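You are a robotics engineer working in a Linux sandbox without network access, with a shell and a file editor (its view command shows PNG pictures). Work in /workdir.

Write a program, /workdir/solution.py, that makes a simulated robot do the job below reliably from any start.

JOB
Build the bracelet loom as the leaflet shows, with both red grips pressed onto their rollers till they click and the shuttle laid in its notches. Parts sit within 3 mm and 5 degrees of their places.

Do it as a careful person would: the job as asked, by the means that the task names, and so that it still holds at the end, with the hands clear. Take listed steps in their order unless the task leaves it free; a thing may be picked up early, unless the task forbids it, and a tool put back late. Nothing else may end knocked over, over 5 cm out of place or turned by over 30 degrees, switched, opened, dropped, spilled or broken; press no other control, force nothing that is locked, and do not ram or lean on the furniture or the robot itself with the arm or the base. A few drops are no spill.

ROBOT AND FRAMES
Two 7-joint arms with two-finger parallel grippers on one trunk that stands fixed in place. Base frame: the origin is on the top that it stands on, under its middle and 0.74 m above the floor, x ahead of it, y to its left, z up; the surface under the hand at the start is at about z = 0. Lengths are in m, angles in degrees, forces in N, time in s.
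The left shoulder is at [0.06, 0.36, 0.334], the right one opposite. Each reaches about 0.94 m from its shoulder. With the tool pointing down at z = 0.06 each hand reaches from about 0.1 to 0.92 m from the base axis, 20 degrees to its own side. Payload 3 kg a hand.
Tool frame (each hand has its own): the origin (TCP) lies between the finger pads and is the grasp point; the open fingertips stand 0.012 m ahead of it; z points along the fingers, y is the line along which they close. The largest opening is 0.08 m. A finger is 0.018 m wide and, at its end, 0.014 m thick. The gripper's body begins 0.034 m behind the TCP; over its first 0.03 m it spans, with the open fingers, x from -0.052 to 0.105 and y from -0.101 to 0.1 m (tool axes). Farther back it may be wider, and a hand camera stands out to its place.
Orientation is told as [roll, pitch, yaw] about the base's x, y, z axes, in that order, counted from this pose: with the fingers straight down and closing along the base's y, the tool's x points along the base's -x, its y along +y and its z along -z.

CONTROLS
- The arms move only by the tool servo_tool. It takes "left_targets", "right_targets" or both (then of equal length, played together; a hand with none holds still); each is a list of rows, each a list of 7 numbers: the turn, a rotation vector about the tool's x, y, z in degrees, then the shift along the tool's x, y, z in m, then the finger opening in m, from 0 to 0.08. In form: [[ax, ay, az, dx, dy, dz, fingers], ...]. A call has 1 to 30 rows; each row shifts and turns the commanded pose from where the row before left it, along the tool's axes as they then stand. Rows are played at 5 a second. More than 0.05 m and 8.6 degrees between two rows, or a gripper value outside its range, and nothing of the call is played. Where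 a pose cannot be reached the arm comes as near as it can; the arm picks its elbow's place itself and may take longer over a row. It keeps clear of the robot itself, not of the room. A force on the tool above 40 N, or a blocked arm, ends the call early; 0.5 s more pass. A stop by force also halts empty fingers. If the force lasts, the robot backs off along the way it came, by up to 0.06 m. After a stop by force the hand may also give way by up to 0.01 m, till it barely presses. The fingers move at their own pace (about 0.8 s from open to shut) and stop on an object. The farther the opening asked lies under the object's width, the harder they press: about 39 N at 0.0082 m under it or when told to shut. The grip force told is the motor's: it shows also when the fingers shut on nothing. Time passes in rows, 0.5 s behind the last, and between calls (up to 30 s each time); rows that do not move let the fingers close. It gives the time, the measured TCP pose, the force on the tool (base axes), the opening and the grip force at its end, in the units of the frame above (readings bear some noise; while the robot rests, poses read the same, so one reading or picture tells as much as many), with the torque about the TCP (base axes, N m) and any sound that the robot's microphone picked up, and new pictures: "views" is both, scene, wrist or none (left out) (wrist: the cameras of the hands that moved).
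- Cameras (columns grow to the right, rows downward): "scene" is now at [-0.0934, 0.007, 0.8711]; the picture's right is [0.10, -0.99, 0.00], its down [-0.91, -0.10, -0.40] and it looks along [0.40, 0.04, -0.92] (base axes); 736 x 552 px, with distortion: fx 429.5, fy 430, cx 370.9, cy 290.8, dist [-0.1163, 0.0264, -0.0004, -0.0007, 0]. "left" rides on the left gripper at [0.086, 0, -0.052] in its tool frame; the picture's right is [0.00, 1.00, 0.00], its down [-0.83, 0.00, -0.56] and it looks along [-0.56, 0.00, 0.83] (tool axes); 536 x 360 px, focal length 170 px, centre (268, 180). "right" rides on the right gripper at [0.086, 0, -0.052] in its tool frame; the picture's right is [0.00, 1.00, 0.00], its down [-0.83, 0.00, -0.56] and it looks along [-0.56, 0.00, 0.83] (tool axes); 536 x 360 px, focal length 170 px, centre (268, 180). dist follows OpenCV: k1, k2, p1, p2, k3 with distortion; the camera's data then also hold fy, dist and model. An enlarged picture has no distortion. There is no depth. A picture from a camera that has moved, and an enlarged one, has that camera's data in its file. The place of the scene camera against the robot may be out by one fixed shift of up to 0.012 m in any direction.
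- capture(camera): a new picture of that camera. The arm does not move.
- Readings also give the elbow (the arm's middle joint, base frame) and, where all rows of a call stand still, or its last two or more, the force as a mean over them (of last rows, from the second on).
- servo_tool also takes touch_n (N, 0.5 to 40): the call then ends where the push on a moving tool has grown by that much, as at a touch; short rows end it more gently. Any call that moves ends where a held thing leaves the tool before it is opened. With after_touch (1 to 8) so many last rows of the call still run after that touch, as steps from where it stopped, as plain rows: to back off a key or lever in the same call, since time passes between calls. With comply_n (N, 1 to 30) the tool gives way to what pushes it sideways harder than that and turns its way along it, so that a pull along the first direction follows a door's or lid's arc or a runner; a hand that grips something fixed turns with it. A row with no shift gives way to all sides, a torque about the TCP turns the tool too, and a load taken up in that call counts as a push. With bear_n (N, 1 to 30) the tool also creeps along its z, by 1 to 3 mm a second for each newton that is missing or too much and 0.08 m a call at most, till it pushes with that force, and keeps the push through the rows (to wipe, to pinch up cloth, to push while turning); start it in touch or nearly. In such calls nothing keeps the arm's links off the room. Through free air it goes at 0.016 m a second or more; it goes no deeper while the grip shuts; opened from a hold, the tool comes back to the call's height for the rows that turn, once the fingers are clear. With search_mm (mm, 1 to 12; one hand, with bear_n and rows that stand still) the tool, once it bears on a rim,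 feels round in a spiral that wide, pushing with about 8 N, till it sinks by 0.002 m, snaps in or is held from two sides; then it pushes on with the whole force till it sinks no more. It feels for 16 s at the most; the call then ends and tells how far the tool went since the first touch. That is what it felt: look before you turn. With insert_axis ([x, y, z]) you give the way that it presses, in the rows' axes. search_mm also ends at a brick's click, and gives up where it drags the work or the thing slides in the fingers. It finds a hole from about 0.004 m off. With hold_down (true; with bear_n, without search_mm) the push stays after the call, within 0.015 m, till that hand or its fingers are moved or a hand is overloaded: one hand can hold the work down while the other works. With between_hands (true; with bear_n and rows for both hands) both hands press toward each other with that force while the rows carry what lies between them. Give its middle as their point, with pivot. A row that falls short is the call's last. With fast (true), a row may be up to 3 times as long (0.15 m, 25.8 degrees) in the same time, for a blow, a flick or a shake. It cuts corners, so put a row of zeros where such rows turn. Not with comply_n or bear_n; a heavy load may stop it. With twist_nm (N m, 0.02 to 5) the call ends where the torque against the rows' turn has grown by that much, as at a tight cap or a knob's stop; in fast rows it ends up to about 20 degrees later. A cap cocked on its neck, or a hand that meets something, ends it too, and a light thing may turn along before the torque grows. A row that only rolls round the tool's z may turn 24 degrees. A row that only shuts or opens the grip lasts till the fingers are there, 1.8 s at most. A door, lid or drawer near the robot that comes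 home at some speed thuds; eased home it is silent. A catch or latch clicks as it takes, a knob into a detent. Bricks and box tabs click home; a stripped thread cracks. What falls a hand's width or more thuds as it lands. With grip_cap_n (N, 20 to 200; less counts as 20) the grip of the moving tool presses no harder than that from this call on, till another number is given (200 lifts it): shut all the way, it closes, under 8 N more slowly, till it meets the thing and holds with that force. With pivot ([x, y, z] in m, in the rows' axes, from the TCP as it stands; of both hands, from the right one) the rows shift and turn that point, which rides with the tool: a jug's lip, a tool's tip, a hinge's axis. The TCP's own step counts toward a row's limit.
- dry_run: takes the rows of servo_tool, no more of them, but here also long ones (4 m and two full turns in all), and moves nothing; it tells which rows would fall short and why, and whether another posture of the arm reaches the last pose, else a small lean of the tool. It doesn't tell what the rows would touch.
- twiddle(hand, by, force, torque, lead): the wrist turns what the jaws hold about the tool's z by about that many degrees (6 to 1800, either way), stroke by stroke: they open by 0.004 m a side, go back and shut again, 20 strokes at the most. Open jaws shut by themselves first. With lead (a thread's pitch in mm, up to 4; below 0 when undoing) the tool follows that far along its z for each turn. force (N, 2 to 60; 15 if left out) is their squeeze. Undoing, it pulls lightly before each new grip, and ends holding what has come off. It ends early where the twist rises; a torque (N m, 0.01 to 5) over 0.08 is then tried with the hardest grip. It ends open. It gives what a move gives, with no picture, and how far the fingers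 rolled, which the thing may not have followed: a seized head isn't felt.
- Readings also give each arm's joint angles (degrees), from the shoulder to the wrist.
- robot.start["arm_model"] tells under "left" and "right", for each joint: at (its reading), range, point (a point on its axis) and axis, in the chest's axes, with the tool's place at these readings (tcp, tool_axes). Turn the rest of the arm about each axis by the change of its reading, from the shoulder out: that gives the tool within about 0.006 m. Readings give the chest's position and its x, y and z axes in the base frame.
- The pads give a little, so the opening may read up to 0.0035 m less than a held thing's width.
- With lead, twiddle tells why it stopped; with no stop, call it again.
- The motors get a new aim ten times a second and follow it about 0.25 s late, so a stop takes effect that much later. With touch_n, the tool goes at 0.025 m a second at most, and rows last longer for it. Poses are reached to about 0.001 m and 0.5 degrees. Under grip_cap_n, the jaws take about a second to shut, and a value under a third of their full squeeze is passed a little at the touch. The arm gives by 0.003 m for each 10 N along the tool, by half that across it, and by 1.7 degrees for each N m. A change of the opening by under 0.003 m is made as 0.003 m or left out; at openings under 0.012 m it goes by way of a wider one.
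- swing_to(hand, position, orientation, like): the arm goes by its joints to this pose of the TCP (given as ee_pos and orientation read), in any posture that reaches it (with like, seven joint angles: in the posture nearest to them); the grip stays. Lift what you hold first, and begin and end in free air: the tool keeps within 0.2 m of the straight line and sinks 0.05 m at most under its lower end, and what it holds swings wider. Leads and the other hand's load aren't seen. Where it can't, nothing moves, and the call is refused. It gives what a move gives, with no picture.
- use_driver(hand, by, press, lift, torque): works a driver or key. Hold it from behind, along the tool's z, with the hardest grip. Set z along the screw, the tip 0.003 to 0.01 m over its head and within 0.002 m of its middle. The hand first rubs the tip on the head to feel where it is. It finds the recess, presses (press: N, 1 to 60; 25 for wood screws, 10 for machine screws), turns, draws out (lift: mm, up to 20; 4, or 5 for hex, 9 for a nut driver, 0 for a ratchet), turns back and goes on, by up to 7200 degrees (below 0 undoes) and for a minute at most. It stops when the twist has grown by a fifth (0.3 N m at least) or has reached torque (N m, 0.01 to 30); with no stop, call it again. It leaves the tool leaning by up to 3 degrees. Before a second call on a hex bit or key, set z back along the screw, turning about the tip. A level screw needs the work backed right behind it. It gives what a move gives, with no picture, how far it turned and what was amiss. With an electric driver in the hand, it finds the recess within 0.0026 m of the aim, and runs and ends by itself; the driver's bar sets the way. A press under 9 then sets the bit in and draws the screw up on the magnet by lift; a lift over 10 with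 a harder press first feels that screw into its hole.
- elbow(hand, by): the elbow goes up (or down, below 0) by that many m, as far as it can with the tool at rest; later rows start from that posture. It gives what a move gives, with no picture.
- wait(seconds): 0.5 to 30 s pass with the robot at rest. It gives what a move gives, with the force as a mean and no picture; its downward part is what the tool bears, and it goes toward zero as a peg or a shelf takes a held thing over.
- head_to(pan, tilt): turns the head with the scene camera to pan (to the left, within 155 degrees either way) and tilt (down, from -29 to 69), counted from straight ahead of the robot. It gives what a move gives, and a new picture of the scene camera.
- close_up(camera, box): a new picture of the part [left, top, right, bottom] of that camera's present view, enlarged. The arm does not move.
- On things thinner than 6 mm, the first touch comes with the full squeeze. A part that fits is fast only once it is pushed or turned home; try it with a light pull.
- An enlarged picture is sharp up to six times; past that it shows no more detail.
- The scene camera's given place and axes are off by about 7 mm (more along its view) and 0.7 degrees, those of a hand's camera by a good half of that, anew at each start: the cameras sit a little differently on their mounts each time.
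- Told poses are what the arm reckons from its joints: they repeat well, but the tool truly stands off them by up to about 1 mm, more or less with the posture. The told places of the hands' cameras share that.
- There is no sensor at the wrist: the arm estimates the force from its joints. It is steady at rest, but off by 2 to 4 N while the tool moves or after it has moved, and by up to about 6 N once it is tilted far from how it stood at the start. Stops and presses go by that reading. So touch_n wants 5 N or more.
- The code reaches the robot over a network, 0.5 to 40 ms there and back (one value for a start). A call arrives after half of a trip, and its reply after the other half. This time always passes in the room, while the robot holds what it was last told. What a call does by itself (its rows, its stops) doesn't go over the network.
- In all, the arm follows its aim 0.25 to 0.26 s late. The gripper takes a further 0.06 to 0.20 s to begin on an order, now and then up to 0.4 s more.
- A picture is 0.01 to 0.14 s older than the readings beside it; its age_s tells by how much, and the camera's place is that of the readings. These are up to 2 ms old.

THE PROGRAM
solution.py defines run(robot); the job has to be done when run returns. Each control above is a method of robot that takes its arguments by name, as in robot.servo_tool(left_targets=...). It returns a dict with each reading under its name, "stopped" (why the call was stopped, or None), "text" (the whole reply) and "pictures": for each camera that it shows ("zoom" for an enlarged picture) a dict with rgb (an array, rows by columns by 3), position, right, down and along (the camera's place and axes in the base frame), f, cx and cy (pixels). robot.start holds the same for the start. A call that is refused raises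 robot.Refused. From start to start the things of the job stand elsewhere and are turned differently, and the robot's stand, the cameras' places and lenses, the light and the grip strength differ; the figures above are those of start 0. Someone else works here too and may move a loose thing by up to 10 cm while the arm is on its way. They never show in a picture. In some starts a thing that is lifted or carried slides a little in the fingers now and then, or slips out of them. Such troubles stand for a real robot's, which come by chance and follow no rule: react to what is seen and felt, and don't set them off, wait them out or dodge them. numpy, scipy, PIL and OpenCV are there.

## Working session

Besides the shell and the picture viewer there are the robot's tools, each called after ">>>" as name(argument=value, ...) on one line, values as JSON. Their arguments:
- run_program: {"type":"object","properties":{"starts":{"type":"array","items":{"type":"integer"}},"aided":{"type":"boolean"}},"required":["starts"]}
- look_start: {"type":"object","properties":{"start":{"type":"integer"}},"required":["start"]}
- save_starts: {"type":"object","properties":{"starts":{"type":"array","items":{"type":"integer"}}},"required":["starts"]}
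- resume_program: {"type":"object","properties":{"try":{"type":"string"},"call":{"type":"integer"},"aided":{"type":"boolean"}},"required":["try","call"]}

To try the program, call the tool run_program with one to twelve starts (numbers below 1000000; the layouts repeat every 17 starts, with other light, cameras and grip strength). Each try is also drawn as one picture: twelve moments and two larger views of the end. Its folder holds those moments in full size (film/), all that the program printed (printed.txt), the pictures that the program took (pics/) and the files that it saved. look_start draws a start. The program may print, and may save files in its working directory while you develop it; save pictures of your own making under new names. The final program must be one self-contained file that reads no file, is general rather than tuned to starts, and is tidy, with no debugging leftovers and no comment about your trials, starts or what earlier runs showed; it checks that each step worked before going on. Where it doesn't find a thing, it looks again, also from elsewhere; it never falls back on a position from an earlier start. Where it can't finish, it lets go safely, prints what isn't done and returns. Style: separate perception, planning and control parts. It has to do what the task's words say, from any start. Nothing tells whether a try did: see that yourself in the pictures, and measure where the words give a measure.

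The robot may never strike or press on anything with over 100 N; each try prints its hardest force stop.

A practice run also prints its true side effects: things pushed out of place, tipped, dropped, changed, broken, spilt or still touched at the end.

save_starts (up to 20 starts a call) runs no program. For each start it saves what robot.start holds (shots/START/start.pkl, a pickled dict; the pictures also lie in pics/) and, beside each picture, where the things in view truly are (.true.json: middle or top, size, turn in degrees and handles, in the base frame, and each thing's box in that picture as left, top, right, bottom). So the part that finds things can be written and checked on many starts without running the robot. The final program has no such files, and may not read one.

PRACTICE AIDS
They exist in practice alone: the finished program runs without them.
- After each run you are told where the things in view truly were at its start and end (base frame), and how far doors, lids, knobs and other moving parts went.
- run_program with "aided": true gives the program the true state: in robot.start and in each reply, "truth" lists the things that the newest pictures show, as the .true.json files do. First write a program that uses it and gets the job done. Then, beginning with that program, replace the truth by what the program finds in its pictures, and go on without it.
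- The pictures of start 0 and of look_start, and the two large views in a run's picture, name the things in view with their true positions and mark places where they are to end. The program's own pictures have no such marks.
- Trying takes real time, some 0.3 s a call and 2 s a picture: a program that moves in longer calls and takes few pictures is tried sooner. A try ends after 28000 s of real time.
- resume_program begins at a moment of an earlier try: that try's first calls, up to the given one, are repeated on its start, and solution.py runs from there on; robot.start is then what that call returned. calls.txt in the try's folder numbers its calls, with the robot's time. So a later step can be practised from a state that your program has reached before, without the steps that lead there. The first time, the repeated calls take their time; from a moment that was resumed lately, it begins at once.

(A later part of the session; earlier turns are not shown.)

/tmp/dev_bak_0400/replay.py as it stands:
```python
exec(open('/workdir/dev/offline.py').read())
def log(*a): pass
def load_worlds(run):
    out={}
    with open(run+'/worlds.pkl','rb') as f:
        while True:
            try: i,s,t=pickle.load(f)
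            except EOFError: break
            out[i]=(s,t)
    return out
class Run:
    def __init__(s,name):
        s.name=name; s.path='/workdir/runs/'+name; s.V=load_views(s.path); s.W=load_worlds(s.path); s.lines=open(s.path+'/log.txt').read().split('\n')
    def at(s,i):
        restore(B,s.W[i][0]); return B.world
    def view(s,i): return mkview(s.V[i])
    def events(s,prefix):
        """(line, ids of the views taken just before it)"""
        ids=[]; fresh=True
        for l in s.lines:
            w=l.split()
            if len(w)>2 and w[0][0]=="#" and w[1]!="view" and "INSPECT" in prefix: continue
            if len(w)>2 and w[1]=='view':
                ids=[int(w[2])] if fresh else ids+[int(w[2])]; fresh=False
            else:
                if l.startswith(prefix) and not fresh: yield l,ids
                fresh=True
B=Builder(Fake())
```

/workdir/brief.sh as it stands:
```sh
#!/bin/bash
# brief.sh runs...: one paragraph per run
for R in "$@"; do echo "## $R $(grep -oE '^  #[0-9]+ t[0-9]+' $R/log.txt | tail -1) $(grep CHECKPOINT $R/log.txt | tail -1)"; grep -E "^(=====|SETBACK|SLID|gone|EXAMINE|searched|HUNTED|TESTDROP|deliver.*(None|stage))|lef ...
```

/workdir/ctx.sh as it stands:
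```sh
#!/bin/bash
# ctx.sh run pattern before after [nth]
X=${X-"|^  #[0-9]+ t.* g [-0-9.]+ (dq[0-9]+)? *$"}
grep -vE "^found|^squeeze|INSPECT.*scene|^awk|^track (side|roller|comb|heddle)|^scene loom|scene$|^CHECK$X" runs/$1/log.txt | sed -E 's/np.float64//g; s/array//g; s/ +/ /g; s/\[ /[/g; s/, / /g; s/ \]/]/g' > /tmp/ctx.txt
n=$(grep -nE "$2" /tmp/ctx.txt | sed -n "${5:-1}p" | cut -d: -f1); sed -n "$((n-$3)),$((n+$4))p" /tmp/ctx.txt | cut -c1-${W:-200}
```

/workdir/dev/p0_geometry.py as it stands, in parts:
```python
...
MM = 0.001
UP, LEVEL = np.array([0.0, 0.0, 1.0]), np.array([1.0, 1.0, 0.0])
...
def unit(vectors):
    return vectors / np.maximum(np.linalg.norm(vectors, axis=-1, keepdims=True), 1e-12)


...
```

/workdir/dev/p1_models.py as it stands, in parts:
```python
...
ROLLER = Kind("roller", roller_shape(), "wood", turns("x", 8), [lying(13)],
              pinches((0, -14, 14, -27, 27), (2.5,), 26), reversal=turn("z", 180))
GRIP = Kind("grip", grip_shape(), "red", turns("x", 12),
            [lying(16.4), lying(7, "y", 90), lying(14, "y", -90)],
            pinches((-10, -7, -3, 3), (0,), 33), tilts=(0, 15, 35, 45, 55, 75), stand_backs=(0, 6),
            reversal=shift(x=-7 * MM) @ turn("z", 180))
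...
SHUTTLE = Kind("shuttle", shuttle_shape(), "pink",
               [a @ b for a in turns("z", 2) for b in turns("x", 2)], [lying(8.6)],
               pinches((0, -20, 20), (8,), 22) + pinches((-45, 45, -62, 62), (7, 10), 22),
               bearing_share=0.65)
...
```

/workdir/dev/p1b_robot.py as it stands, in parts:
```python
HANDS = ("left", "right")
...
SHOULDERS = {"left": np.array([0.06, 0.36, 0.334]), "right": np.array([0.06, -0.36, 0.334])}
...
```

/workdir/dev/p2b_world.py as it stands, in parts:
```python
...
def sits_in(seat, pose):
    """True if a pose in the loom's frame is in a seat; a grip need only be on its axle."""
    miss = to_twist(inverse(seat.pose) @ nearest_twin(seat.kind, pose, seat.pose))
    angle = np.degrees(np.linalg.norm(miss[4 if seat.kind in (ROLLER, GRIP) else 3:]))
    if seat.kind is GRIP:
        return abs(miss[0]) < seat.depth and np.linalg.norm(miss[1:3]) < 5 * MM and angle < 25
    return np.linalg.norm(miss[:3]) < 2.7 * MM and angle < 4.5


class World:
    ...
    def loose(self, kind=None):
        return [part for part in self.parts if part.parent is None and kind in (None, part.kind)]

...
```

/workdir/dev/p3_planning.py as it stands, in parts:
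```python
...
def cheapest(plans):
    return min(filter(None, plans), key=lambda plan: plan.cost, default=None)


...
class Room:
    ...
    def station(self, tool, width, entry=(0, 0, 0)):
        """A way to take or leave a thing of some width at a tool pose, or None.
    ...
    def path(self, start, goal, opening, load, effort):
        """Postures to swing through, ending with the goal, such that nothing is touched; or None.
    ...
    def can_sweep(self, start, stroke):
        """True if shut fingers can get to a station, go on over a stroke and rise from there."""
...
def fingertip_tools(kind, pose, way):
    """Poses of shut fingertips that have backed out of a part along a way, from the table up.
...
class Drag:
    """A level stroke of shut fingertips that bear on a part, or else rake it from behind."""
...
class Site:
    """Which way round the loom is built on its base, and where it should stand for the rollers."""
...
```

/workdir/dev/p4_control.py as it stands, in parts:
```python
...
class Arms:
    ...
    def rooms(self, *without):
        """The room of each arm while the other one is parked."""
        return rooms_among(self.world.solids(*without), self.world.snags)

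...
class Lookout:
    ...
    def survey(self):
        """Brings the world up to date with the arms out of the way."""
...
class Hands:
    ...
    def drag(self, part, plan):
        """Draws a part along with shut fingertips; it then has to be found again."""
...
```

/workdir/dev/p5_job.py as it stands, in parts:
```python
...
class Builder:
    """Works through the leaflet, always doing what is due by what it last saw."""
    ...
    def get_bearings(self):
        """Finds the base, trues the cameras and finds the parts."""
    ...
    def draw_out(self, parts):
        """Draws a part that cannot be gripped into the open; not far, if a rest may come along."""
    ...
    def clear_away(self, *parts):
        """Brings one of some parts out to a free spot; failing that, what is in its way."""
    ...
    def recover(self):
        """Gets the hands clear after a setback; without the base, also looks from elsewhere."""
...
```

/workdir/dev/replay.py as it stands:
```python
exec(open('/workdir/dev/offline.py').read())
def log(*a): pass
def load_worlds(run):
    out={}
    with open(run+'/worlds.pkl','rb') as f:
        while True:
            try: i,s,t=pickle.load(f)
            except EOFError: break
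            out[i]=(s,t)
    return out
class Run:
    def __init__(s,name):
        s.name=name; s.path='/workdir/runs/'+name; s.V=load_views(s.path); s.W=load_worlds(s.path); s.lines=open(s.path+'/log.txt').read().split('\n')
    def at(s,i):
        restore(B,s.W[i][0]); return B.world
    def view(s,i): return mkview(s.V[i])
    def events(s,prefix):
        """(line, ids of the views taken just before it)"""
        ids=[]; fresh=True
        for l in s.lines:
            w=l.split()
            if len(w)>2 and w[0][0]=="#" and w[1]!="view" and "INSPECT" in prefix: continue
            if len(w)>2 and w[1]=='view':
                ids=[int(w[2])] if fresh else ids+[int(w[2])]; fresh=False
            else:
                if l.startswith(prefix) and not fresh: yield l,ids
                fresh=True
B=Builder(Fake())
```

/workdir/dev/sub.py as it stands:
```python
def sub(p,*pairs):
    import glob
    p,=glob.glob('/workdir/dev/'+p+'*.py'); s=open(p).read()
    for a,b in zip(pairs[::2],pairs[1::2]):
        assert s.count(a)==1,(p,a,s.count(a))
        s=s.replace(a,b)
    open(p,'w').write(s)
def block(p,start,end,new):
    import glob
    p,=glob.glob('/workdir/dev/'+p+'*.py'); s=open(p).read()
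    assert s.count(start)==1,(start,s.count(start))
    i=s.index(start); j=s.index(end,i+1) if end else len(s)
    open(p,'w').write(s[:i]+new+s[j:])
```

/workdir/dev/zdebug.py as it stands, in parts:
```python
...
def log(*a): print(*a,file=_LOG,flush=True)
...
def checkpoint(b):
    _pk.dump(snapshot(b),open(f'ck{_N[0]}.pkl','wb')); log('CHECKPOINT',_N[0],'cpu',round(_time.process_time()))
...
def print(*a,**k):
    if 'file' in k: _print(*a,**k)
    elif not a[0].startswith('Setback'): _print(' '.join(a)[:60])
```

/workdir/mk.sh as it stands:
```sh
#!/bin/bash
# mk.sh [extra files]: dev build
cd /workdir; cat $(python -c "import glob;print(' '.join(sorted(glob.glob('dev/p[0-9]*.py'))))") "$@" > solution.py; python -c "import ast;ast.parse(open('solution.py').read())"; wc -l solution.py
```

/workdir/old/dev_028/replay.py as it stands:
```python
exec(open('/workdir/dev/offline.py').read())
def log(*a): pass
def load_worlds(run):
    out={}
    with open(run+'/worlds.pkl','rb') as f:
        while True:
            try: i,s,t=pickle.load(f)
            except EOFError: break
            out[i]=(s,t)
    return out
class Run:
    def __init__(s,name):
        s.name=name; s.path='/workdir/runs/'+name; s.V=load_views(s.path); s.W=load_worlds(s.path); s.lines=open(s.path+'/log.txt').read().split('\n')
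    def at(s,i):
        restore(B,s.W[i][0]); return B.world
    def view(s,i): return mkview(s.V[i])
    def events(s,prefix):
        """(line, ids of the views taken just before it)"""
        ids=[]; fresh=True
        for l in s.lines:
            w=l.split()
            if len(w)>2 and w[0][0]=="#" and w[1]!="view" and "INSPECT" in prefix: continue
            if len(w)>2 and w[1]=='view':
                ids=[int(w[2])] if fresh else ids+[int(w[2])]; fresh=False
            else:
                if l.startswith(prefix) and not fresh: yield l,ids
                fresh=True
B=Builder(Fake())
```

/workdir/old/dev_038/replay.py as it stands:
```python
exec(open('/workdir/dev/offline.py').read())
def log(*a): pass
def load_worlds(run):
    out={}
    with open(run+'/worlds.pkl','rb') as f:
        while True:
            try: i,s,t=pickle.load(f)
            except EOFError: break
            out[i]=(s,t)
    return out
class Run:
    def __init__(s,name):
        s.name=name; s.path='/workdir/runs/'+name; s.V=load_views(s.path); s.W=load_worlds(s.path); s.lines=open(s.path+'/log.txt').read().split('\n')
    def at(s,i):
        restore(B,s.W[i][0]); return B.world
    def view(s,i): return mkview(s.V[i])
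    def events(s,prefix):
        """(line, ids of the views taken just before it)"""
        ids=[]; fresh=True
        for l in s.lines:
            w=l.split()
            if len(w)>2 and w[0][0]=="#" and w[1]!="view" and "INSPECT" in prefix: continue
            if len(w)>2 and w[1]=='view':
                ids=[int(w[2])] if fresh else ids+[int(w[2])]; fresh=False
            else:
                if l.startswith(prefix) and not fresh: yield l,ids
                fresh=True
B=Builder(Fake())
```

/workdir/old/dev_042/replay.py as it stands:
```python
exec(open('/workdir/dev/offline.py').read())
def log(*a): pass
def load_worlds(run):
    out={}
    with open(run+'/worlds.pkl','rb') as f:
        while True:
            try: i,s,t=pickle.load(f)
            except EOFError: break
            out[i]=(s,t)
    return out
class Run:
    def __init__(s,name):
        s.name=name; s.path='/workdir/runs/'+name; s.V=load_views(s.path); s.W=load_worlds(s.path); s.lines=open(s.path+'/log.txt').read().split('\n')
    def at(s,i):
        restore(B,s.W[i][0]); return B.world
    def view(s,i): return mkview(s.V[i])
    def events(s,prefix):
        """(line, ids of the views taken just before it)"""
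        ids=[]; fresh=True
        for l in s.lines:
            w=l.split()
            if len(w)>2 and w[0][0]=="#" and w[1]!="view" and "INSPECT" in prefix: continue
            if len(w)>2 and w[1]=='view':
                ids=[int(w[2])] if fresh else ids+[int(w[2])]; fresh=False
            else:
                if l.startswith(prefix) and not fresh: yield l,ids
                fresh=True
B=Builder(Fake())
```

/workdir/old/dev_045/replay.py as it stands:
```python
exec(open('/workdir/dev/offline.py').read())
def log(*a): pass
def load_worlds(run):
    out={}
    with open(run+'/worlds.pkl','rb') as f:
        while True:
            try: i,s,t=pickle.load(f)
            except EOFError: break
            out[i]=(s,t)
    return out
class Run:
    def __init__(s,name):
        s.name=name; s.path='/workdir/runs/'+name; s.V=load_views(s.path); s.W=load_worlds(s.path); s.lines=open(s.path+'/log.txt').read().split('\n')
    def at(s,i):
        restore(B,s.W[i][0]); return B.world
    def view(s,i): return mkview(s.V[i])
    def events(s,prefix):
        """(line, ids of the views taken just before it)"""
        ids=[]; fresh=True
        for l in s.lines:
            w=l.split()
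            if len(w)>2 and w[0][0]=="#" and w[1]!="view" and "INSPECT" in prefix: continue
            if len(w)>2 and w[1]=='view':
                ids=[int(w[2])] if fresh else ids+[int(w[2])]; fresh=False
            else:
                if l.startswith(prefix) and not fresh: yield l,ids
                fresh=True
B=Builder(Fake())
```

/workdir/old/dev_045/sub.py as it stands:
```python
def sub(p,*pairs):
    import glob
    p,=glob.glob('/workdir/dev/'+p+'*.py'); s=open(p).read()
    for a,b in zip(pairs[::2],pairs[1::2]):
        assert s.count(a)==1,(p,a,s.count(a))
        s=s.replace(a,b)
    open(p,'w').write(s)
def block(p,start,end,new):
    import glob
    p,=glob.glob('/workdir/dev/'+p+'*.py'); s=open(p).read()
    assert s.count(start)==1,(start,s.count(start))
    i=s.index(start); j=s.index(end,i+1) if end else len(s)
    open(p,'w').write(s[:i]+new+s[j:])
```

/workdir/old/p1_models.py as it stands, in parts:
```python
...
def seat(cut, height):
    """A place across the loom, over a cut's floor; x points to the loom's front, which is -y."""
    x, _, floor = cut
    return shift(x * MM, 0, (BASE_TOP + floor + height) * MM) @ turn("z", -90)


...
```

>>> run_program(starts=[123,128,136,137,138,139,140], aided=true)

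```text
start 123: the program ran to its end; ended at 1000 s after 690 calls; force stops 0; side effects: none; picture: runs/046_start123/film.png
truly, at the start (base frame, m): loom base middle [0.212, -0.138, 0.011], turned -173.0 degrees; loom side middle [0.341, 0.204, 0.04], turned -90.0 degrees; warp roller middle [0.38, -0.419, 0.013], turned -95.0 degrees; warp comb middle [0.33, -0.312, 0.022], turned -96.0 degrees; loom side middle [0.406, 0.204, 0.04], turned -90.0 degrees; warp roller middle [0.31, -0.503, 0.013], turned -123.0 degrees; warp comb middle [0.379, -0.317, 0.022], turned -96.0 degrees; heddle middle [0.434, -0.324, 0.042], turned -96.0 degrees; shuttle middle [0.159, 0.071, 0.009], turned -119.0 degrees; roller grip middle [0.398, -0.086, 0.011], turned 97.0 degrees; roller grip middle [0.24, -0.291, 0.011], turned -142.0 degrees; leaflet middle [0.58, -0.026, 0.133], turned -89.0 degrees; parts rest middle [0.382, -0.318, 0.009], turned -96.0 degrees; parts rest middle [0.374, 0.204, 0.014], turned -90.0 degrees
truly, at the end (base frame, m): loom base middle [0.244, -0.118, 0.011], turned -154.0 degrees; loom side middle [0.224, -0.077, 0.044], turned -154.0 degrees; warp roller middle [0.335, -0.064, 0.057], turned -154.0 degrees; warp comb middle [0.185, -0.146, 0.074], turned 116.0 degrees; loom side middle [0.264, -0.158, 0.044], turned -154.0 degrees; warp roller middle [0.147, -0.157, 0.057], turned -154.0 degrees; warp comb middle [0.303, -0.089, 0.074], turned -64.0 degrees; heddle middle [0.26, -0.109, 0.066], turned -64.0 degrees; shuttle middle [0.222, -0.128, 0.074], turned 116.0 degrees; roller grip middle [0.122, -0.106, 0.057], turned -154.0 degrees; roller grip middle [0.311, -0.014, 0.057], turned -154.0 degrees;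 parts rest middle [0.382, -0.318, 0.009], turned -97.0 degrees
The loom is built.

start 128: the program ran to its end; ended at 894 s after 636 calls; force stops 0; side effects: none; picture: runs/046_start128/film.png
truly, at the start (base frame, m): loom base middle [0.21, -0.017, 0.011], turned 53.0 degrees; loom side middle [0.245, 0.312, 0.04], turned -87.0 degrees; warp roller middle [0.251, -0.38, 0.013], turned -89.0 degrees; warp comb middle [0.293, -0.26, 0.022], turned -72.0 degrees; loom side middle [0.31, 0.315, 0.04], turned -87.0 degrees; warp roller middle [0.439, -0.362, 0.013], turned -71.0 degrees; warp comb middle [0.341, -0.245, 0.022], turned -72.0 degrees; heddle middle [0.393, -0.228, 0.042], turned -72.0 degrees; shuttle middle [0.149, 0.237, 0.009], turned 76.0 degrees; roller grip middle [0.165, -0.301, 0.011], turned 163.0 degrees; roller grip middle [0.361, -0.499, 0.011], turned -10.0 degrees; leaflet middle [0.55, -0.037, 0.133], turned -91.0 degrees; parts rest middle [0.343, -0.244, 0.009], turned -72.0 degrees
truly, at the end (base frame, m): loom base middle [0.248, -0.036, 0.011], turned 54.0 degrees; loom side middle [0.212, -0.009, 0.044], turned 54.0 degrees; warp roller middle [0.192, -0.125, 0.057], turned 54.0 degrees; warp comb middle [0.287, 0.017, 0.074], turned 144.0 degrees; loom side middle [0.285, -0.062, 0.044], turned 54.0 degrees; warp roller middle [0.317, 0.045, 0.057], turned 54.0 degrees; warp comb middle [0.21, -0.088, 0.074], turned -37.0 degrees; heddle middle [0.238, -0.05, 0.066], turned -36.0 degrees; shuttle middle [0.264, -0.015, 0.074], turned 144.0 degrees; roller grip middle [0.362, 0.011, 0.057], turned -126.0 degrees; roller grip middle [0.238, -0.158, 0.057], turned 53.0 degrees; parts rest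 middle [0.277, 0.314, 0.014], turned -87.0 degrees
The loom is built.

start 136: the program ran to its end; ended at 942 s after 672 calls; force stops 0; side effects: none; picture: runs/046_start136/film.png
truly, at the start (base frame, m): loom base middle [0.225, 0.032, 0.011], turned 176.0 degrees; loom side middle [0.39, 0.31, 0.04], turned -69.0 degrees; warp roller middle [0.326, -0.307, 0.013], turned -105.0 degrees; warp comb middle [0.323, -0.193, 0.022], turned -78.0 degrees; loom side middle [0.451, 0.333, 0.04], turned -69.0 degrees; warp roller middle [0.369, -0.399, 0.013], turned -98.0 degrees; warp comb middle [0.372, -0.183, 0.022], turned -78.0 degrees; heddle middle [0.426, -0.171, 0.042], turned -78.0 degrees; shuttle middle [0.075, 0.21, 0.009], turned -38.0 degrees; roller grip middle [0.247, -0.089, 0.011], turned -89.0 degrees; roller grip middle [0.149, -0.112, 0.011], turned 160.0 degrees; parts rest middle [0.421, 0.321, 0.014], turned -69.0 degrees; leaflet middle [0.634, 0.05, 0.133], turned -90.0 degrees; parts rest middle [0.374, -0.182, 0.009], turned -78.0 degrees
truly, at the end (base frame, m): loom base middle [0.26, 0.046, 0.011], turned 177.0 degrees; loom side middle [0.263, 0.091, 0.044], turned 177.0 degrees; warp roller middle [0.365, 0.046, 0.057], turned 177.0 degrees; warp comb middle [0.326, 0.042, 0.074], turned 87.0 degrees; loom side middle [0.258, 0.001, 0.044], turned 177.0 degrees; warp roller middle [0.156, 0.06, 0.057], turned 176.0 degrees; warp comb middle [0.195, 0.05, 0.074], turned -93.0 degrees; heddle middle [0.278, 0.045, 0.066], turned -93.0 degrees; shuttle middle [0.235, 0.048, 0.074], turned -93.0 degrees; roller grip middle [0.368, 0.103, 0.057], turned -3.0 degrees; roller grip middle [0.16,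 0.116, 0.057], turned 176.0 degrees; parts rest middle [0.42, 0.321, 0.014], turned -69.0 degrees
The loom is built.

start 137: the program ran to its end; ended at 859 s after 609 calls; force stops 0; side effects: none; picture: runs/046_start137/film.png
truly, at the start (base frame, m): loom base middle [0.346, -0.077, 0.011], turned -94.0 degrees; loom side middle [0.421, 0.219, 0.04], turned -94.0 degrees; warp roller middle [0.302, -0.42, 0.013], turned -82.0 degrees; warp comb middle [0.342, -0.301, 0.022], turned -92.0 degrees; loom side middle [0.486, 0.215, 0.04], turned -94.0 degrees; warp roller middle [0.507, -0.443, 0.013], turned -97.0 degrees; warp comb middle [0.392, -0.303, 0.022], turned -92.0 degrees; heddle middle [0.447, -0.305, 0.042], turned -92.0 degrees; shuttle middle [0.206, 0.253, 0.009], turned 84.0 degrees; roller grip middle [0.419, -0.524, 0.011], turned -82.0 degrees; roller grip middle [0.223, -0.103, 0.011], turned 77.0 degrees; parts rest middle [0.394, -0.303, 0.009], turned -92.0 degrees; leaflet middle [0.614, -0.157, 0.133], turned -87.0 degrees; parts rest middle [0.453, 0.217, 0.014], turned -94.0 degrees
truly, at the end (base frame, m): loom base middle [0.346, -0.077, 0.011], turned -94.0 degrees; loom side middle [0.301, -0.074, 0.044], turned 86.0 degrees; warp roller middle [0.361, 0.027, 0.057], turned 86.0 degrees; warp comb middle [0.343, -0.142, 0.074], turned 177.0 degrees; loom side middle [0.392, -0.08, 0.044], turned 86.0 degrees; warp roller middle [0.347, -0.182, 0.057], turned 86.0 degrees; warp comb middle [0.351, -0.012, 0.074], turned 176.0 degrees; heddle middle [0.346, -0.094, 0.066], turned -4.0 degrees; shuttle middle [0.349, -0.052, 0.074], turned 176.0 degrees; roller grip middle [0.404, -0.185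, 0.057], turned 86.0 degrees; roller grip middle [0.417, 0.024, 0.057], turned 86.0 degrees; parts rest middle [0.394, -0.303, 0.009], turned -92.0 degrees
The loom is built.

start 138: the program ran to its end; ended at 804 s after 570 calls; force stops 0; side effects: none; picture: runs/046_start138/film.png
truly, at the start (base frame, m): loom base middle [0.31, 0.144, 0.011], turned 173.0 degrees; loom side middle [0.413, 0.439, 0.04], turned -100.0 degrees; warp roller middle [0.273, -0.238, 0.013], turned -91.0 degrees; warp comb middle [0.38, -0.12, 0.022], turned -99.0 degrees; loom side middle [0.477, 0.429, 0.04], turned -100.0 degrees; warp roller middle [0.411, -0.299, 0.013], turned -114.0 degrees; warp comb middle [0.43, -0.128, 0.022], turned -99.0 degrees; heddle middle [0.484, -0.137, 0.042], turned -99.0 degrees; shuttle middle [0.263, 0.34, 0.009], turned 38.0 degrees; roller grip middle [0.197, -0.045, 0.011], turned 17.0 degrees; roller grip middle [0.319, 0.018, 0.011], turned -21.0 degrees; leaflet middle [0.634, 0.15, 0.133], turned -90.0 degrees; parts rest middle [0.445, 0.434, 0.014], turned -100.0 degrees; parts rest middle [0.432, -0.128, 0.009], turned -99.0 degrees
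truly, at the end (base frame, m): loom base middle [0.31, 0.145, 0.011], turned 172.0 degrees; loom side middle [0.305, 0.1, 0.044], turned -8.0 degrees; warp roller middle [0.414, 0.124, 0.057], turned -7.0 degrees; warp comb middle [0.375, 0.136, 0.074], turned -97.0 degrees; loom side middle [0.316, 0.19, 0.044], turned -7.0 degrees; warp roller middle [0.205, 0.151, 0.057], turned -7.0 degrees; warp comb middle [0.246, 0.154, 0.074], turned -97.0 degrees; heddle middle [0.293, 0.148, 0.066], turned -97.0 degrees; shuttle middle [0.335, 0.142, 0.074], turned 83.0 degrees; roller grip middle [0.198, 0.095, 0.057], turned 173.0 degrees; roller grip middle [0.407, 0.068, 0.057], turned 173.0 degrees; parts rest middle [0.445, 0.434, 0.014], turned -99.0 degrees
The loom is built.

start 139: the program ran to its end; ended at 829 s after 588 calls; force stops 0; side effects: none; picture: runs/046_start139/film.png
truly, at the start (base frame, m): loom base middle [0.233, 0.06, 0.011], turned 76.0 degrees; loom side middle [0.418, 0.403, 0.04], turned -100.0 degrees; warp roller middle [0.413, -0.329, 0.013], turned -80.0 degrees; warp comb middle [0.322, -0.223, 0.022], turned -86.0 degrees; loom side middle [0.483, 0.392, 0.04], turned -100.0 degrees; warp roller middle [0.301, -0.42, 0.013], turned -70.0 degrees; warp comb middle [0.372, -0.219, 0.022], turned -86.0 degrees; heddle middle [0.427, -0.216, 0.042], turned -86.0 degrees; shuttle middle [0.243, 0.286, 0.009], turned 146.0 degrees; roller grip middle [0.414, -0.086, 0.011], turned 111.0 degrees; roller grip middle [0.341, -0.499, 0.011], turned -50.0 degrees; leaflet middle [0.634, 0.05, 0.133], turned -90.0 degrees; parts rest middle [0.375, -0.219, 0.009], turned -86.0 degrees; parts rest middle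 [0.45, 0.397, 0.014], turned -100.0 degrees
truly, at the end (base frame, m): loom base middle [0.233, 0.06, 0.011], turned 76.0 degrees; loom side middle [0.277, 0.049, 0.044], turned 76.0 degrees; warp roller middle [0.215, -0.044, 0.057], turned 76.0 degrees; warp comb middle [0.218, -0.003, 0.074], turned -14.0 degrees; loom side middle [0.19, 0.071, 0.044], turned 76.0 degrees; warp roller middle [0.266, 0.16, 0.057], turned 76.0 degrees; warp comb middle [0.249, 0.124, 0.074], turned -14.0 degrees; heddle middle [0.229, 0.043, 0.066], turned -14.0 degrees; shuttle middle [0.239, 0.085, 0.074], turned -14.0 degrees; roller grip middle [0.27, -0.058, 0.057], turned -104.0 degrees; roller grip middle [0.321, 0.146, 0.057], turned 76.0 degrees; parts rest middle [0.45, 0.397, 0.014], turned -100.0 degrees
The loom is built.

start 140: the program ran to its end; ended at 949 s after 655 calls; force stops 0; side effects: none; picture: runs/046_start140/film.png
truly, at the start (base frame, m): loom base middle [0.212, -0.138, 0.011], turned -173.0 degrees; loom side middle [0.341, 0.204, 0.04], turned -90.0 degrees; warp roller middle [0.38, -0.419, 0.013], turned -95.0 degrees; warp comb middle [0.33, -0.312, 0.022], turned -96.0 degrees; loom side middle [0.406, 0.204, 0.04], turned -90.0 degrees; warp roller middle [0.31, -0.503, 0.013], turned -123.0 degrees; warp comb middle [0.379, -0.317, 0.022], turned -96.0 degrees; heddle middle [0.434, -0.324, 0.042], turned -96.0 degrees; shuttle middle [0.159, 0.071, 0.009], turned -119.0 degrees; roller grip middle [0.398, -0.086, 0.011], turned 97.0 degrees; roller grip middle [0.24, -0.291, 0.011], turned -142.0 degrees; leaflet middle [0.58, -0.026, 0.133], turned -89.0 degrees; parts rest middle [0.382, -0.318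, 0.009], turned -96.0 degrees
truly, at the end (base frame, m): loom base middle [0.244, -0.117, 0.011], turned -152.0 degrees; loom side middle [0.222, -0.077, 0.044], turned -152.0 degrees; warp roller middle [0.333, -0.061, 0.057], turned -151.0 degrees; warp comb middle [0.187, -0.148, 0.074], turned 119.0 degrees; loom side middle [0.266, -0.156, 0.044], turned -152.0 degrees; warp roller middle [0.148, -0.16, 0.057], turned -152.0 degrees; warp comb middle [0.302, -0.086, 0.074], turned -61.0 degrees; heddle middle [0.26, -0.109, 0.066], turned -61.0 degrees; shuttle middle [0.223, -0.129, 0.074], turned 119.0 degrees; roller grip middle [0.122, -0.11, 0.057], turned -152.0 degrees; roller grip middle [0.306, -0.011, 0.057], turned -151.0 degrees; parts rest middle [0.382, -0.318, 0.009], turned -96.0 degrees
The loom is built.
```

```bash
cd /workdir && W=100 ./brief.sh runs/046_*; cat /tmp/moved.txt; pgrep -f t_moved
```

```text
## runs/046_start123   #690 t999 CHECKPOINT 676 cpu 286
clear grip L True;stage;back side L 0.3;front side L 1.0 lean 15;4x slide;L roller R 1.1;R roller R 10.0 lean 15;stage;R roller L 2.6 lean 15;R grip L 1.6;squeeze R grip 4.6;L grip R 7.0 lean 35;squeeze L grip 1.0;R comb L 2.4;L comb R 3.0;heddle R 0.8 lean 15;shuttle L 4.2;
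## runs/046_start128   #636 t893 CHECKPOINT 622 cpu 215
clear grip L True;stage;front side R 0.6;back side R 3.2 lean 15;slide;R roller R 2.3;L roller L 3.7 lean 15;R grip L 0.4;squeeze R grip 1.1;L grip R 6.4 lean 55;squeeze L grip 2.4;R comb L 2.2;EXAMINE R roller 0.85 [ 0.71 0.2 -0.15 10.07 0.01 -0. ];L comb L 2.6;heddle R 0.2;shuttle R 10.4 lean 15;stage;shuttle R 1.0;
## runs/046_start136   #672 t942 CHECKPOINT 658 cpu 234
clear shuttle R True;DROP#77;! shuttle does not come along ;clear shuttle R True;stage;back side L 0.3;front side L 1.1;slide;L roller L 0.6;R roller R 4.1 lean 15;L grip L 7.6 lean 35;EXAMINE L roller 0.83 [-2.65 -0.55 1.04 -9.52 0.28 0.01];! L roller is not in its seat ;squeeze L grip 1.0;L roller L 0.5 lean 10;R grip R 8.8 lean 45;squeeze R grip 3.3;L comb L 2.1;R comb R 2.4;heddle R 0.2;SLID;shuttle R 1.3;
## runs/046_start137   #609 t859 CHECKPOINT 595 cpu 163
back side L 0.6;front side L 0.6;L roller R 0.7;R roller R 3.3 lean 15;L grip R 10.1 lean 55;stage;L grip R 0.6;squeeze L grip 1.1;R grip R 15.2 lean 35;stage;R grip L 1.3;squeeze R grip 1.2;L comb L 2.3;R comb R 2.5;heddle R 0.1;shuttle R 3.9;
## runs/046_start138   #570 t804 CHECKPOINT 556 cpu 165
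front side L 0.1;back side L 0.7 lean 15;L roller R 0.4;R roller L 0.4;R grip L 6.5 lean 35;squeeze R grip 0.6;L grip L 6.7 lean 45;! grip is not where it was ;HUNTED grip 4 0.77 [-0.3 0.1 0.5] z0.011 tilt0;L grip L 6.7 lean 45;squeeze L grip 2.4;R comb R 2.0;L comb R 2.3;heddle R 0.3;shuttle R 2.1;
## runs/046_start139   #588 t828 CHECKPOINT 574 cpu 168
front side L 0.2;back side L 1.9 lean 15;L roller R 1.8;R roller R 3.7 lean 15;R grip R 5.8 lean 45;squeeze R grip 1.8;EXAMINE R roller 0.86 [ 1.06 0.11 0.02 12.63 -0.09 -0.26];L grip R 5.8 lean 45;squeeze L grip 1.9;L comb L 2.2;R comb R 2.4;heddle R 0.2;shuttle R 3.2;! shuttle is not where it was ;HUNTED shuttle 4 0.75 [0.6 0. 0.4] z0.009 tilt0;shuttle R 4.5;
## runs/046_start140   #655 t948 CHECKPOINT 641 cpu 261
clear grip L True;stage;back side L 0.3;front side L 1.0 lean 15;slide;L roller R 1.2;R roller R 10.1 lean 15;stage;R roller L 2.7 lean 15;EXAMINE L roller 0.92 [-0.43 0.53 -0.15 -9.97 -0.69 -0.09];R grip L 1.3;squeeze R grip 4.6;L grip R 7.1 lean 35;EXAMINE L roller 0.94 [-1.17 0.2 -0.73 -8.53 -0.22 0.94];squeeze L grip 1.0;R comb L 2.4;L comb R 3.0;heddle R 0.8 lean 15;shuttle L 4.1;
119 grip [ 0.247 -0.089] x x x 1 1
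119 grip [ 0.149 -0.113] x 6 3 3 2
119 shuttle [0.28 0.24] x 3 6 2 x
120 grip [ 0.223 -0.102] 1 1 1 1 1
120 grip [0.3  0.18] 1 [[0.243 0.237]  rake 6 [-0.  -0.1]] x 0 1
120 grip [ 0.18 -0.16] 1 1 2 5 6
120 shuttle [0.206 0.254] [[0.206 0.334]  rake 12 [-0.009 -0.1  ]] [[0.149 0.31 ]  bear 19 [ 0.082 -0.058]] 6 3 0
121 roller [ 0.28  -0.238] 0 0 2 2 1
121 grip [ 0.197 -0.045] 1 1 3 1 1
121 shuttle [0.264 0.342] 3 4 5 4 x
122 shuttle [0.244 0.286] 2 3 5 x x
123 grip [ 0.24  -0.291] x [[ 0.184 -0.235]  bear 20 [ 0.05  -0.006]] [[ 0.16  -0.291]  bear 26 [ 0.05  -0.006]] 7 2
123 grip [0.22 0.04] x x x 2 x
124 grip [ 0.167 -0.204] 1 1 4 [[ 0.11 -0.26]  NONE] 5
124 grip [ 0.212 -0.313] 1 4 x x 4
124 shuttle [0.19  0.043] 0 0 2 2 0
125 grip [ 0.263 -0.195] 1 1 1 1 1
125 grip [ 0.171 -0.12 ] x 3 2 2 1
125 shuttle [0.164 0.232] [[0.164 0.312]  bear 21 [ 0.092 -0.04 ]] x [[0.084 0.232]  bear 23 [ 0.015 -0.02 ]] 5 3
125 shuttle [0.251 0.191] 3 [[0.195 0.248]  rake 8 [ 0.092 -0.04 ]] [[0.171 0.191]  rake 9 [0.099 0.011]] x x
125 shuttle [ 0.22 -0.16] [[ 0.22 -0.08]  rake 11 [-0.   -0.05]] 3 2 2 1
126 grip [ 0.251 -0.469] 2 4 4 2 2
126 grip [ 0.16 -0.12] 1 3 3 2 1
126 shuttle [0.219 0.328] 4 x x [[0.162 0.271]  bear 20 [0.053 0.085]] [[0.219 0.248]  bear 17 [0.053 0.085]]
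127 roller [ 0.239 -0.409] 2 x x [[ 0.183 -0.466]  rake 17 [0.067 0.074]] 3
127 shuttle [0.246 0.268] 3 5 4 2 1
128 roller [ 0.258 -0.379] x x x [[ 0.202 -0.436]  rake 12 [0.048 0.088]] 3
128 shuttle [0.149 0.238] [[0.149 0.318]  rake 25 [-0.007  0.024]] x [[0.069 0.238]  bear 21 [ 0.097 -0.023]] 6 1
128 shuttle [0.08  0.205] x x [[0.    0.205] noway NONE] [[0.024 0.148]  bear 23 [ 0.098 -0.021]] 3
129 roller [ 0.245 -0.307] 2 [[ 0.188 -0.251]  rake 12 [ 0.02  -0.046]] x x x
129 roller [ 0.278 -0.407] x 4 x 5 3
129 grip [0.16 0.1 ] 1 2 2 4 2
129 shuttle [0.251 0.308] 4 [[0.195 0.365]  rake 17 [-0.016  0.047]] [[0.171 0.308]  rake 18 [0.066 0.075]] 5 0
130 grip [ 0.239 -0.199] 1 1 1 2 1
130 grip [ 0.226 -0.326] 1 7 x [[ 0.169 -0.383]  NONE] 3
131 roller [ 0.299 -0.611] 2 3 2 0 0
131 roller [0.26 0.14] 2 0 0 x 1
131 grip [0.18 0.06] 0 1 2 3 [[ 0.18 -0.02]  rake 12 [0.097 0.026]]
131 shuttle [0.25  0.268] 1 3 3 1 0
132 grip [ 0.158 -0.167] 1 1 4 5 3
132 grip [ 0.236 -0.434] 2 7 7 3 2
132 shuttle [0.088 0.109] 6 [[0.031 0.165] noway bear 20 [ 0.094 -0.033]] x x 4
132 shuttle [0.161 0.165] 8 7 4 1 0
133 grip [ 0.21  -0.282] 1 3 [[ 0.13  -0.282]  NONE] x 3
133 shuttle [0.098 0.115] 3 [[0.042 0.172] noway rake 16 [-0.015  0.02 ]] [[0.018 0.115]  bear 23 [0.08  0.059]] [[0.042 0.059]  rake 27 [-0.025 -0.003]] 7
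134 grip [ 0.286 -0.253] 1 1 x 3 1
134 grip [ 0.208 -0.275] 1 2 [[ 0.128 -0.275]  NONE] x 3
14005
```

```bash
cd /workdir && X="" W=230 ./ctx.sh 046_start136 "does not come along" 13 3; echo; X="" W=200 ./ctx.sh 046_start136 "EXAMINE left roller" 42 3 | grep -v swing_to
```

```text
 #69 view 41 right
confirm shuttle 0.73 [0.97 0.07 0. 0. 0. -0.5]
 #70 t125.2 servo_tool right 4 [0.1225 0.1717 0.0535] [0.0 -15.1 142.0] F [0.2 -0.8 -0.1] M [0.1 0.16 -0.12] g 0.0439 
 #71 view 42 right
confirm shuttle 0.69 [-0.11 0.41 0. 0. 0. -0.09]
identified 0.69 [-0.1 0.41 -0. 0. 0. -0.09]
 #72 t126.6 servo_tool right 3 [0.1225 0.172 0.0514] [0.0 -15.1 142.0] F [0.0 0.0 0.0] M [-0.1 0.14 0.15] g 0.0439 
 #73 t128.4 servo_tool right 2 {'touch_n': 7} [0.1229 0.1724 0.0183] [0.0 -15.0 142.0] F [-0.2 -0.6 -0.1] M [0.07 -0.18 0.26] g 0.0439 
 #74 t129.6 servo_tool right 3 [0.123 0.1723 0.0185] [0.0 -15.0 142.0] F [-0.2 -0.7 -0.1] M [0.07 -0.19 0.24] g 0.0439 
 #75 t130.8 servo_tool right 2 [0.123 0.1723 0.0185] [0.0 -15.0 142.0] F [-0.3 -0.6 0.0] M [0.08 -0.17 0.25] g 0.0218 
 #76 t131.8 servo_tool right 2 [0.123 0.1723 0.0185] [0.0 -15.0 142.0] F [-0.3 -0.5 -0.1] M [0.08 -0.18 0.26] g 0.0218 
 #77 t132.9 servo_tool right 1 {'touch_n': 14} [0.1232 0.1718 0.0385] [-0.1 -15.0 142.0] F [0.2 -1.8 -1.8] M [0.21 0.01 -0.03] g 0.0 STOP stopped in row 1 (right hand): the held thing left the tool; the commanded pose is now the m
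 #78 t134.6 servo_tool right 1 {'touch_n': 7} [0.1225 0.1731 0.0207] [0.0 -15.0 142.0] F [-1.2 0.4 -0.8] M [-0.25 0.01 -0.08] g 0.0 STOP stopped in row 1 (right hand): touch 
SETBACK the shuttle does not come along 
 #80 t141.6 servo_tool right 5 {'touch_n': 14} [0.1223 0.1717 0.1596] [0.0 -15.1 142.0] F [0.9 0.4 -2.1] M [-0.19 0.2 0.16] g 0.0 
 #81 t143.9 swing_to right 0 [0.2866 -0.0526 0.3012] [-1.1 1.4 99.5] F [0.1 -1.0 -1.3] M [0.05 0.12 0.06] g 0.0 dq1 
 #82 t145.8 swing_to right 0 [0.4187 -0.4364 0.4133] [0.0 0.1 33.1] F [1.2 -0.3 0.3] M [0.01 0.17 0.06] g 0.0 dq1 

 #314 view 109 left
 #315 view 110 right
loom 0.93 base [-0.93 -0.85 1.27 0.04 -0.02 -0.04] play [0.37 -0.03 -1.8 -0.05 -0.14 -0.1]
track grip (0.82 ([0.99 -1.05 -1.04 -0.01 -0.11 0.01])) (0.81 ([1.15 -1.06 -1.15 -0.01 -0.42 0.])) (0.81 ([1.15 -1.06 -1.15 -0.01 -0.42 0.]))
 #316 t477.1 servo_tool left 3 {'touch_n': 10.5} [0.374 0.1414 0.0607] [0.0 54.8 86.4] F [-1.9 -2.5 -2.8] M [-0.14 0.32 0.24] g 0.032 
 #317 t478.2 servo_tool left 3 [0.374 0.1415 0.0608] [0.0 54.8 86.3] F [-2.0 -2.6 -3.0] M [-0.16 0.32 0.26] g 0.032 
 #318 view 111 left
 #319 view 112 right
loom 0.88 base [0.11 -0.05 0.72 0.03 0.01 0.] play [0.37 -0.03 -1.8 -0.05 -0.14 -0.1]
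track grip (0.8 ([1.13 -1.02 -1.13 -0.01 -0.12 0.03])) (0.81 ([1.31 -1.04 -1.27 -0.01 -0.5  0.03])) (0.81 ([1.3  -1.04 -1.26 -0.01 -0.5  0.03]))
 #320 t479.7 servo_tool left 1 {'touch_n': 10.5} [0.3739 0.1332 0.0596] [0.0 54.8 86.3] F [-1.7 -1.2 -3.2] M [-0.41 0.39 0.3] g 0.032 
 #321 t480.8 servo_tool left 3 [0.3739 0.1333 0.0596] [0.0 54.8 86.4] F [-1.9 -1.0 -3.1] M [-0.43 0.36 0.33] g 0.032 
 #322 view 113 left
 #323 view 114 right
loom 0.86 base [-0.14 -0.02 0.34 0.03 0.02 0.04] play [0.37 -0.03 -1.8 -0.05 -0.14 -0.1]
track grip (0.82 ([1.42 -0.93 -1.23 0.02 0.02 -0.])) (0.82 ([1.67 -1.01 -1.36 0.03 -0.15 -0.01])) (0.82 ([1.66 -1.01 -1.36 0.03 -0.15 -0.01]))
 #324 t482.7 servo_tool left 3 [0.3741 0.1315 0.0587] [0.0 54.8 86.3] F [-1.0 0.2 -2.7] M [-0.36 0.31 0.21] g 0.032 
 #325 t484.8 servo_tool left 8 {'touch_n': 7} [0.373 0.1173 0.0595] [0.0 54.8 86.3] F [-1.8 -0.9 -3.6] M [-0.38 0.28 0.3] g 0.032 
 #326 view 115 left
 #327 view 116 right
loom 0.91 base [0.03 0.07 1.02 0.01 -0.02 -0.] play [0.37 -0.03 -1.8 -0.05 -0.14 -0.1]
slipped [-0.433 -2.422 -0.492]
 #328 t486.7 servo_tool left 2 [0.373 0.1173 0.0594] [0.0 54.8 86.3] F [-1.5 -0.9 -3.8] M [-0.37 0.3 0.29] g 0.0551 
 #329 t488.2 servo_tool left 5 [0.3723 0.1173 0.1286] [0.0 54.7 86.4] F [-0.5 -1.8 -4.2] M [-0.34 0.35 0.04] g 0.0551 
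 #331 view 117 left
 #332 view 118 right
loom 0.8 base [0.23 0.02 0.85 0.05 0.04 -0.06] play [0.37 -0.03 -1.8 -0.05 -0.14 -0.1]
track grip (0.76 ([-2.69 0.27 -0.75 -5.02 -1.2  -1.01])) (0.8 ([-1.92 0.27 -0.79 -4.69 -7.64 -0.04])) (0.79 ([-1.93 0.4  -0.81 -1.28 -7.46 0.13]))
track grip (0.46 ([0.07 0.31 -0.72 2.24 -0.09 -0.19])) (0.51 ([1.22 0.46 -0.82 2.95 -4.96 -2.52])) (0.62 ([-5.16 -0.39 0.23 4.1  23.93 5.52]))
INSPECT left grip ['left' 'right'] 0.76 [-2.69 0.27 -0.75 -5.02 -1.2 -1.01]
 #338 view 120 left
 #341 view 121 left
 #345 view 122 right
 #348 view 123 right
EXAMINE left roller 0.83 [-2.65 -0.55 1.04 -9.52 0.28 0.01]
SETBACK the left roller is not in its seat 
scene seats 0.93 0.98 0.86 0.83
===== squeeze left grip 1.0
```

```bash
cd /workdir && pkill -f t_moved; ls runs/046_start136 | grep -vE '^(o[0-9]+|ck)'; ls runs/046_start136/pics | tail -4; python - <<'E'
exec(open('/workdir/dev/replay.py').read())
W=load_worlds('runs/046_start136')
for i in (108,116,123,max(W)):
    print(i,[(t['name'],t['centre'],t['yaw'],t.get('tilt')) for t in W[i][1] if t['name'].split()[-1] in('base','roller','side')])
print([t for t in W[max(W)][1] if 'roller' in t['name']][0])
E
```

```text
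calls.txt
film
film.png
log.txt
pics
printed.txt
solution.py
views.pkl
worlds.pkl
710_zoom.json
710_zoom.png
713_zoom.json
713_zoom.png
108 [('loom base', [0.263, 0.046, 0.011], 176.0, 0), ('loom side', [0.266, 0.091, 0.044], 176.0, 0), ('warp roller', [0.368, 0.046, 0.057], 177.0, 90), ('loom side', [0.261, 0.001, 0.044], 176.0, 0), ('warp roller', [0.159, 0.06, 0.057], 177.0, 90)]
116 [('loom base', [0.263, 0.046, 0.011], 176.0, 0), ('loom side', [0.266, 0.091, 0.044], 176.0, 0), ('warp roller', [0.368, 0.044, 0.057], 176.0, 90), ('loom side', [0.261, 0.001, 0.044], 176.0, 0), ('warp roller', [0.159, 0.06, 0.057], 177.0, 90)]
123 [('loom base', [0.263, 0.046, 0.011], 176.0, 0), ('loom side', [0.266, 0.091, 0.044], 176.0, 0), ('warp roller', [0.368, 0.044, 0.057], 176.0, 90), ('loom side', [0.261, 0.001, 0.044], 176.0, 0), ('warp roller', [0.159, 0.06, 0.057], 177.0, 90)]
221 [('loom base', [0.26, 0.046, 0.011], 177.0, 0), ('loom side', [0.263, 0.091, 0.044], 177.0, 0), ('warp roller', [0.365, 0.046, 0.057], 177.0, 90), ('loom side', [0.258, 0.001, 0.044], 177.0, 0), ('warp roller', [0.156, 0.06, 0.057], 176.0, 90)]
{'name': 'warp roller', 'centre': [0.365, 0.046, 0.057], 'size': [0.026, 0.026, 0.121], 'yaw': 177.0, 'tilt': 90, 'foot_top_z': [0.043, 0.071]}
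```

```bash
cd /workdir && cat > dev/t_final.py <<'E'
exec(open('/workdir/dev/replay.py').read())
rows={}
for run in sorted(glob.glob('runs/04[1-9]*')):
    if 'built' not in open(run+'/printed.txt').read() or not os.path.exists(run+'/worlds.pkl'): continue
    W=load_worlds(run); T=max((W[i][1] for i in sorted(W)[-4:]),key=len); P={}
    for t in T: P.setdefault(t['name'].split()[-1],[]).append(np.array(t['centre'])*1000)
    if len(P['comb'])<2 or len(P['grip'])<2: continue
    c=np.mean(P['base']+P['side'],axis=0); n=unit((np.mean(P['grip'],axis=0)-c)*LEVEL)
    x=unit((P['comb'][0]-P['comb'][1])*LEVEL); y=np.cross(UP,x); y*=np.sign(y@n)
    for k,nom in (('roller',7.5),('grip',64),('comb',0),('heddle',0),('shuttle',0)):
        rows.setdefault(k,[]).extend(round(float((p-c)@y-nom),1) for p in P[k])
    rows.setdefault('gap',[]).extend(round(float(min(np.linalg.norm(g-r) for r in P['roller'])),1) for g in P['grip'])
for k,v in rows.items(): v=sorted(v); print(k,len(v),v[:8],np.percentile(v,(25,50,75)),v[-8:])
E
python dev/t_final.py; grep -hE "^(INSPECT|EXAMINE) (left|right) roller" runs/04[1-6]*/log.txt | sed -E 's/.*\[ *([-0-9.]+) .*/\1/' | sort -g | awk '{a[NR]=$1} END{print NR; for(i=1;i<=12;i++)printf "%s ",a[i]; print "..",a[int(NR/4)],a[int(NR/2)],a[int(3*NR/4)],".."; for(i=NR-11;i<=NR;i++)printf "%s ",a[i]}'
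```

```text
roller 78 [-1.8, -1.4, -1.2, -1.2, -1.1, -1.0, -0.9, -0.8] [-0.575 -0.05   0.375] [0.7, 0.7, 0.8, 0.8, 0.8, 0.9, 1.1, 1.2]
grip 78 [-2.1, -1.4, -1.3, -1.2, -1.1, -1.1, -1.0, -1.0] [-0.4 -0.1  0.2] [0.7, 0.7, 0.8, 0.9, 1.0, 1.1, 1.2, 1.2]
comb 78 [-0.8, -0.8, -0.6, -0.6, -0.5, -0.5, -0.5, -0.5] [-0.075  0.1    0.3  ] [0.5, 0.5, 0.5, 0.5, 0.7, 0.7, 0.7, 0.7]
heddle 39 [-1.7, -0.8, -0.8, -0.7, -0.7, -0.6, -0.6, -0.6] [-0.2   0.1   0.45] [0.7, 0.8, 0.8, 0.8, 0.9, 1.1, 1.1, 1.4]
shuttle 39 [-1.6, -1.3, -1.1, -0.9, -0.9, -0.5, -0.5, -0.4] [-0.35  0.2   0.5 ] [0.6, 0.6, 0.7, 0.7, 0.9, 1.0, 1.1, 1.8]
gap 78 [55.5, 55.8, 55.8, 55.8, 55.8, 55.9, 55.9, 55.9] [56.1 56.4 56.8] [57.1, 57.1, 57.1, 57.1, 57.2, 57.3, 57.4, 57.6]
190
-2.65 -1.53 -1.48 -1.38 -1.34 -1.29 -1.29 -1.25 -1.22 -1.19 -1.19 -1.17 .. -0.38 0.11 0.67 ..
1.45 1.48 1.51 1.55 1.6 1.6 1.6 1.69 1.7 1.74 1.9 2. 
```

```bash
cd /workdir && python - <<'E'
exec(open('dev/sub.py').read())
sub('p2b','''    return np.linalg.norm(miss[:3]) < 2.7 * MM and angle < 4.5
''','''    end_play = MM if seat.kind is ROLLER else 0
    return math.hypot(max(0, abs(miss[0]) - end_play), *miss[1:3]) < 2.7 * MM and angle < 4.5
''')
E
cat > dev/zrake.py <<'E'


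def run(robot):
    b=Builder(robot); w=b.world; rig=b.rig; b.get_bearings(); b.eyes.survey(); b.site=Site(w.base.local,w.base.local,0)
    p=w.loose(SHUTTLE)[0]; stroke=np.array([.075,.2,0])-p.local[:3,3]*LEVEL; rooms=b.arms.rooms(p)
    best=cheapest(Drag(h,st,stroke,False,20*share+st.cost) for share,tool in fingertip_tools(SHUTTLE,p.local,-unit(stroke)) for h in HANDS if share<.4 and (st:=rooms[h].station(tool,None)) and rooms[h].can_sweep(st,stroke))
    if best: b.hands.drag(p,best)
    w.snags=[]
    def step(f):
        try:
            b.eyes.survey(); checkpoint(b); return f()
        except Setback as e:
            log('SETBACK',e)
            with contextlib.suppress(Setback): b.recover()
    def out():
        p=w.loose(SHUTTLE)[0]
        if p.local[0,3]>.158: print('cleared'); return True
        b.clear_away(p)
    for k in range(6):
        if step(out): break
    for kind in (GRIP,ROLLER):
        step(lambda: b.draw_out(sorted(w.loose(kind),key=lambda p:np.linalg.norm(p.local[:3,3]-SHOULDERS['right']))))
    step(lambda: log('END',[(t['name'],t['centre'],t['tilt']) for t in rig.truth if 'roller' in t['name']]))
E
./mk.sh dev/zdebug.py dev/zrake.py
```

```text
3208 solution.py
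```

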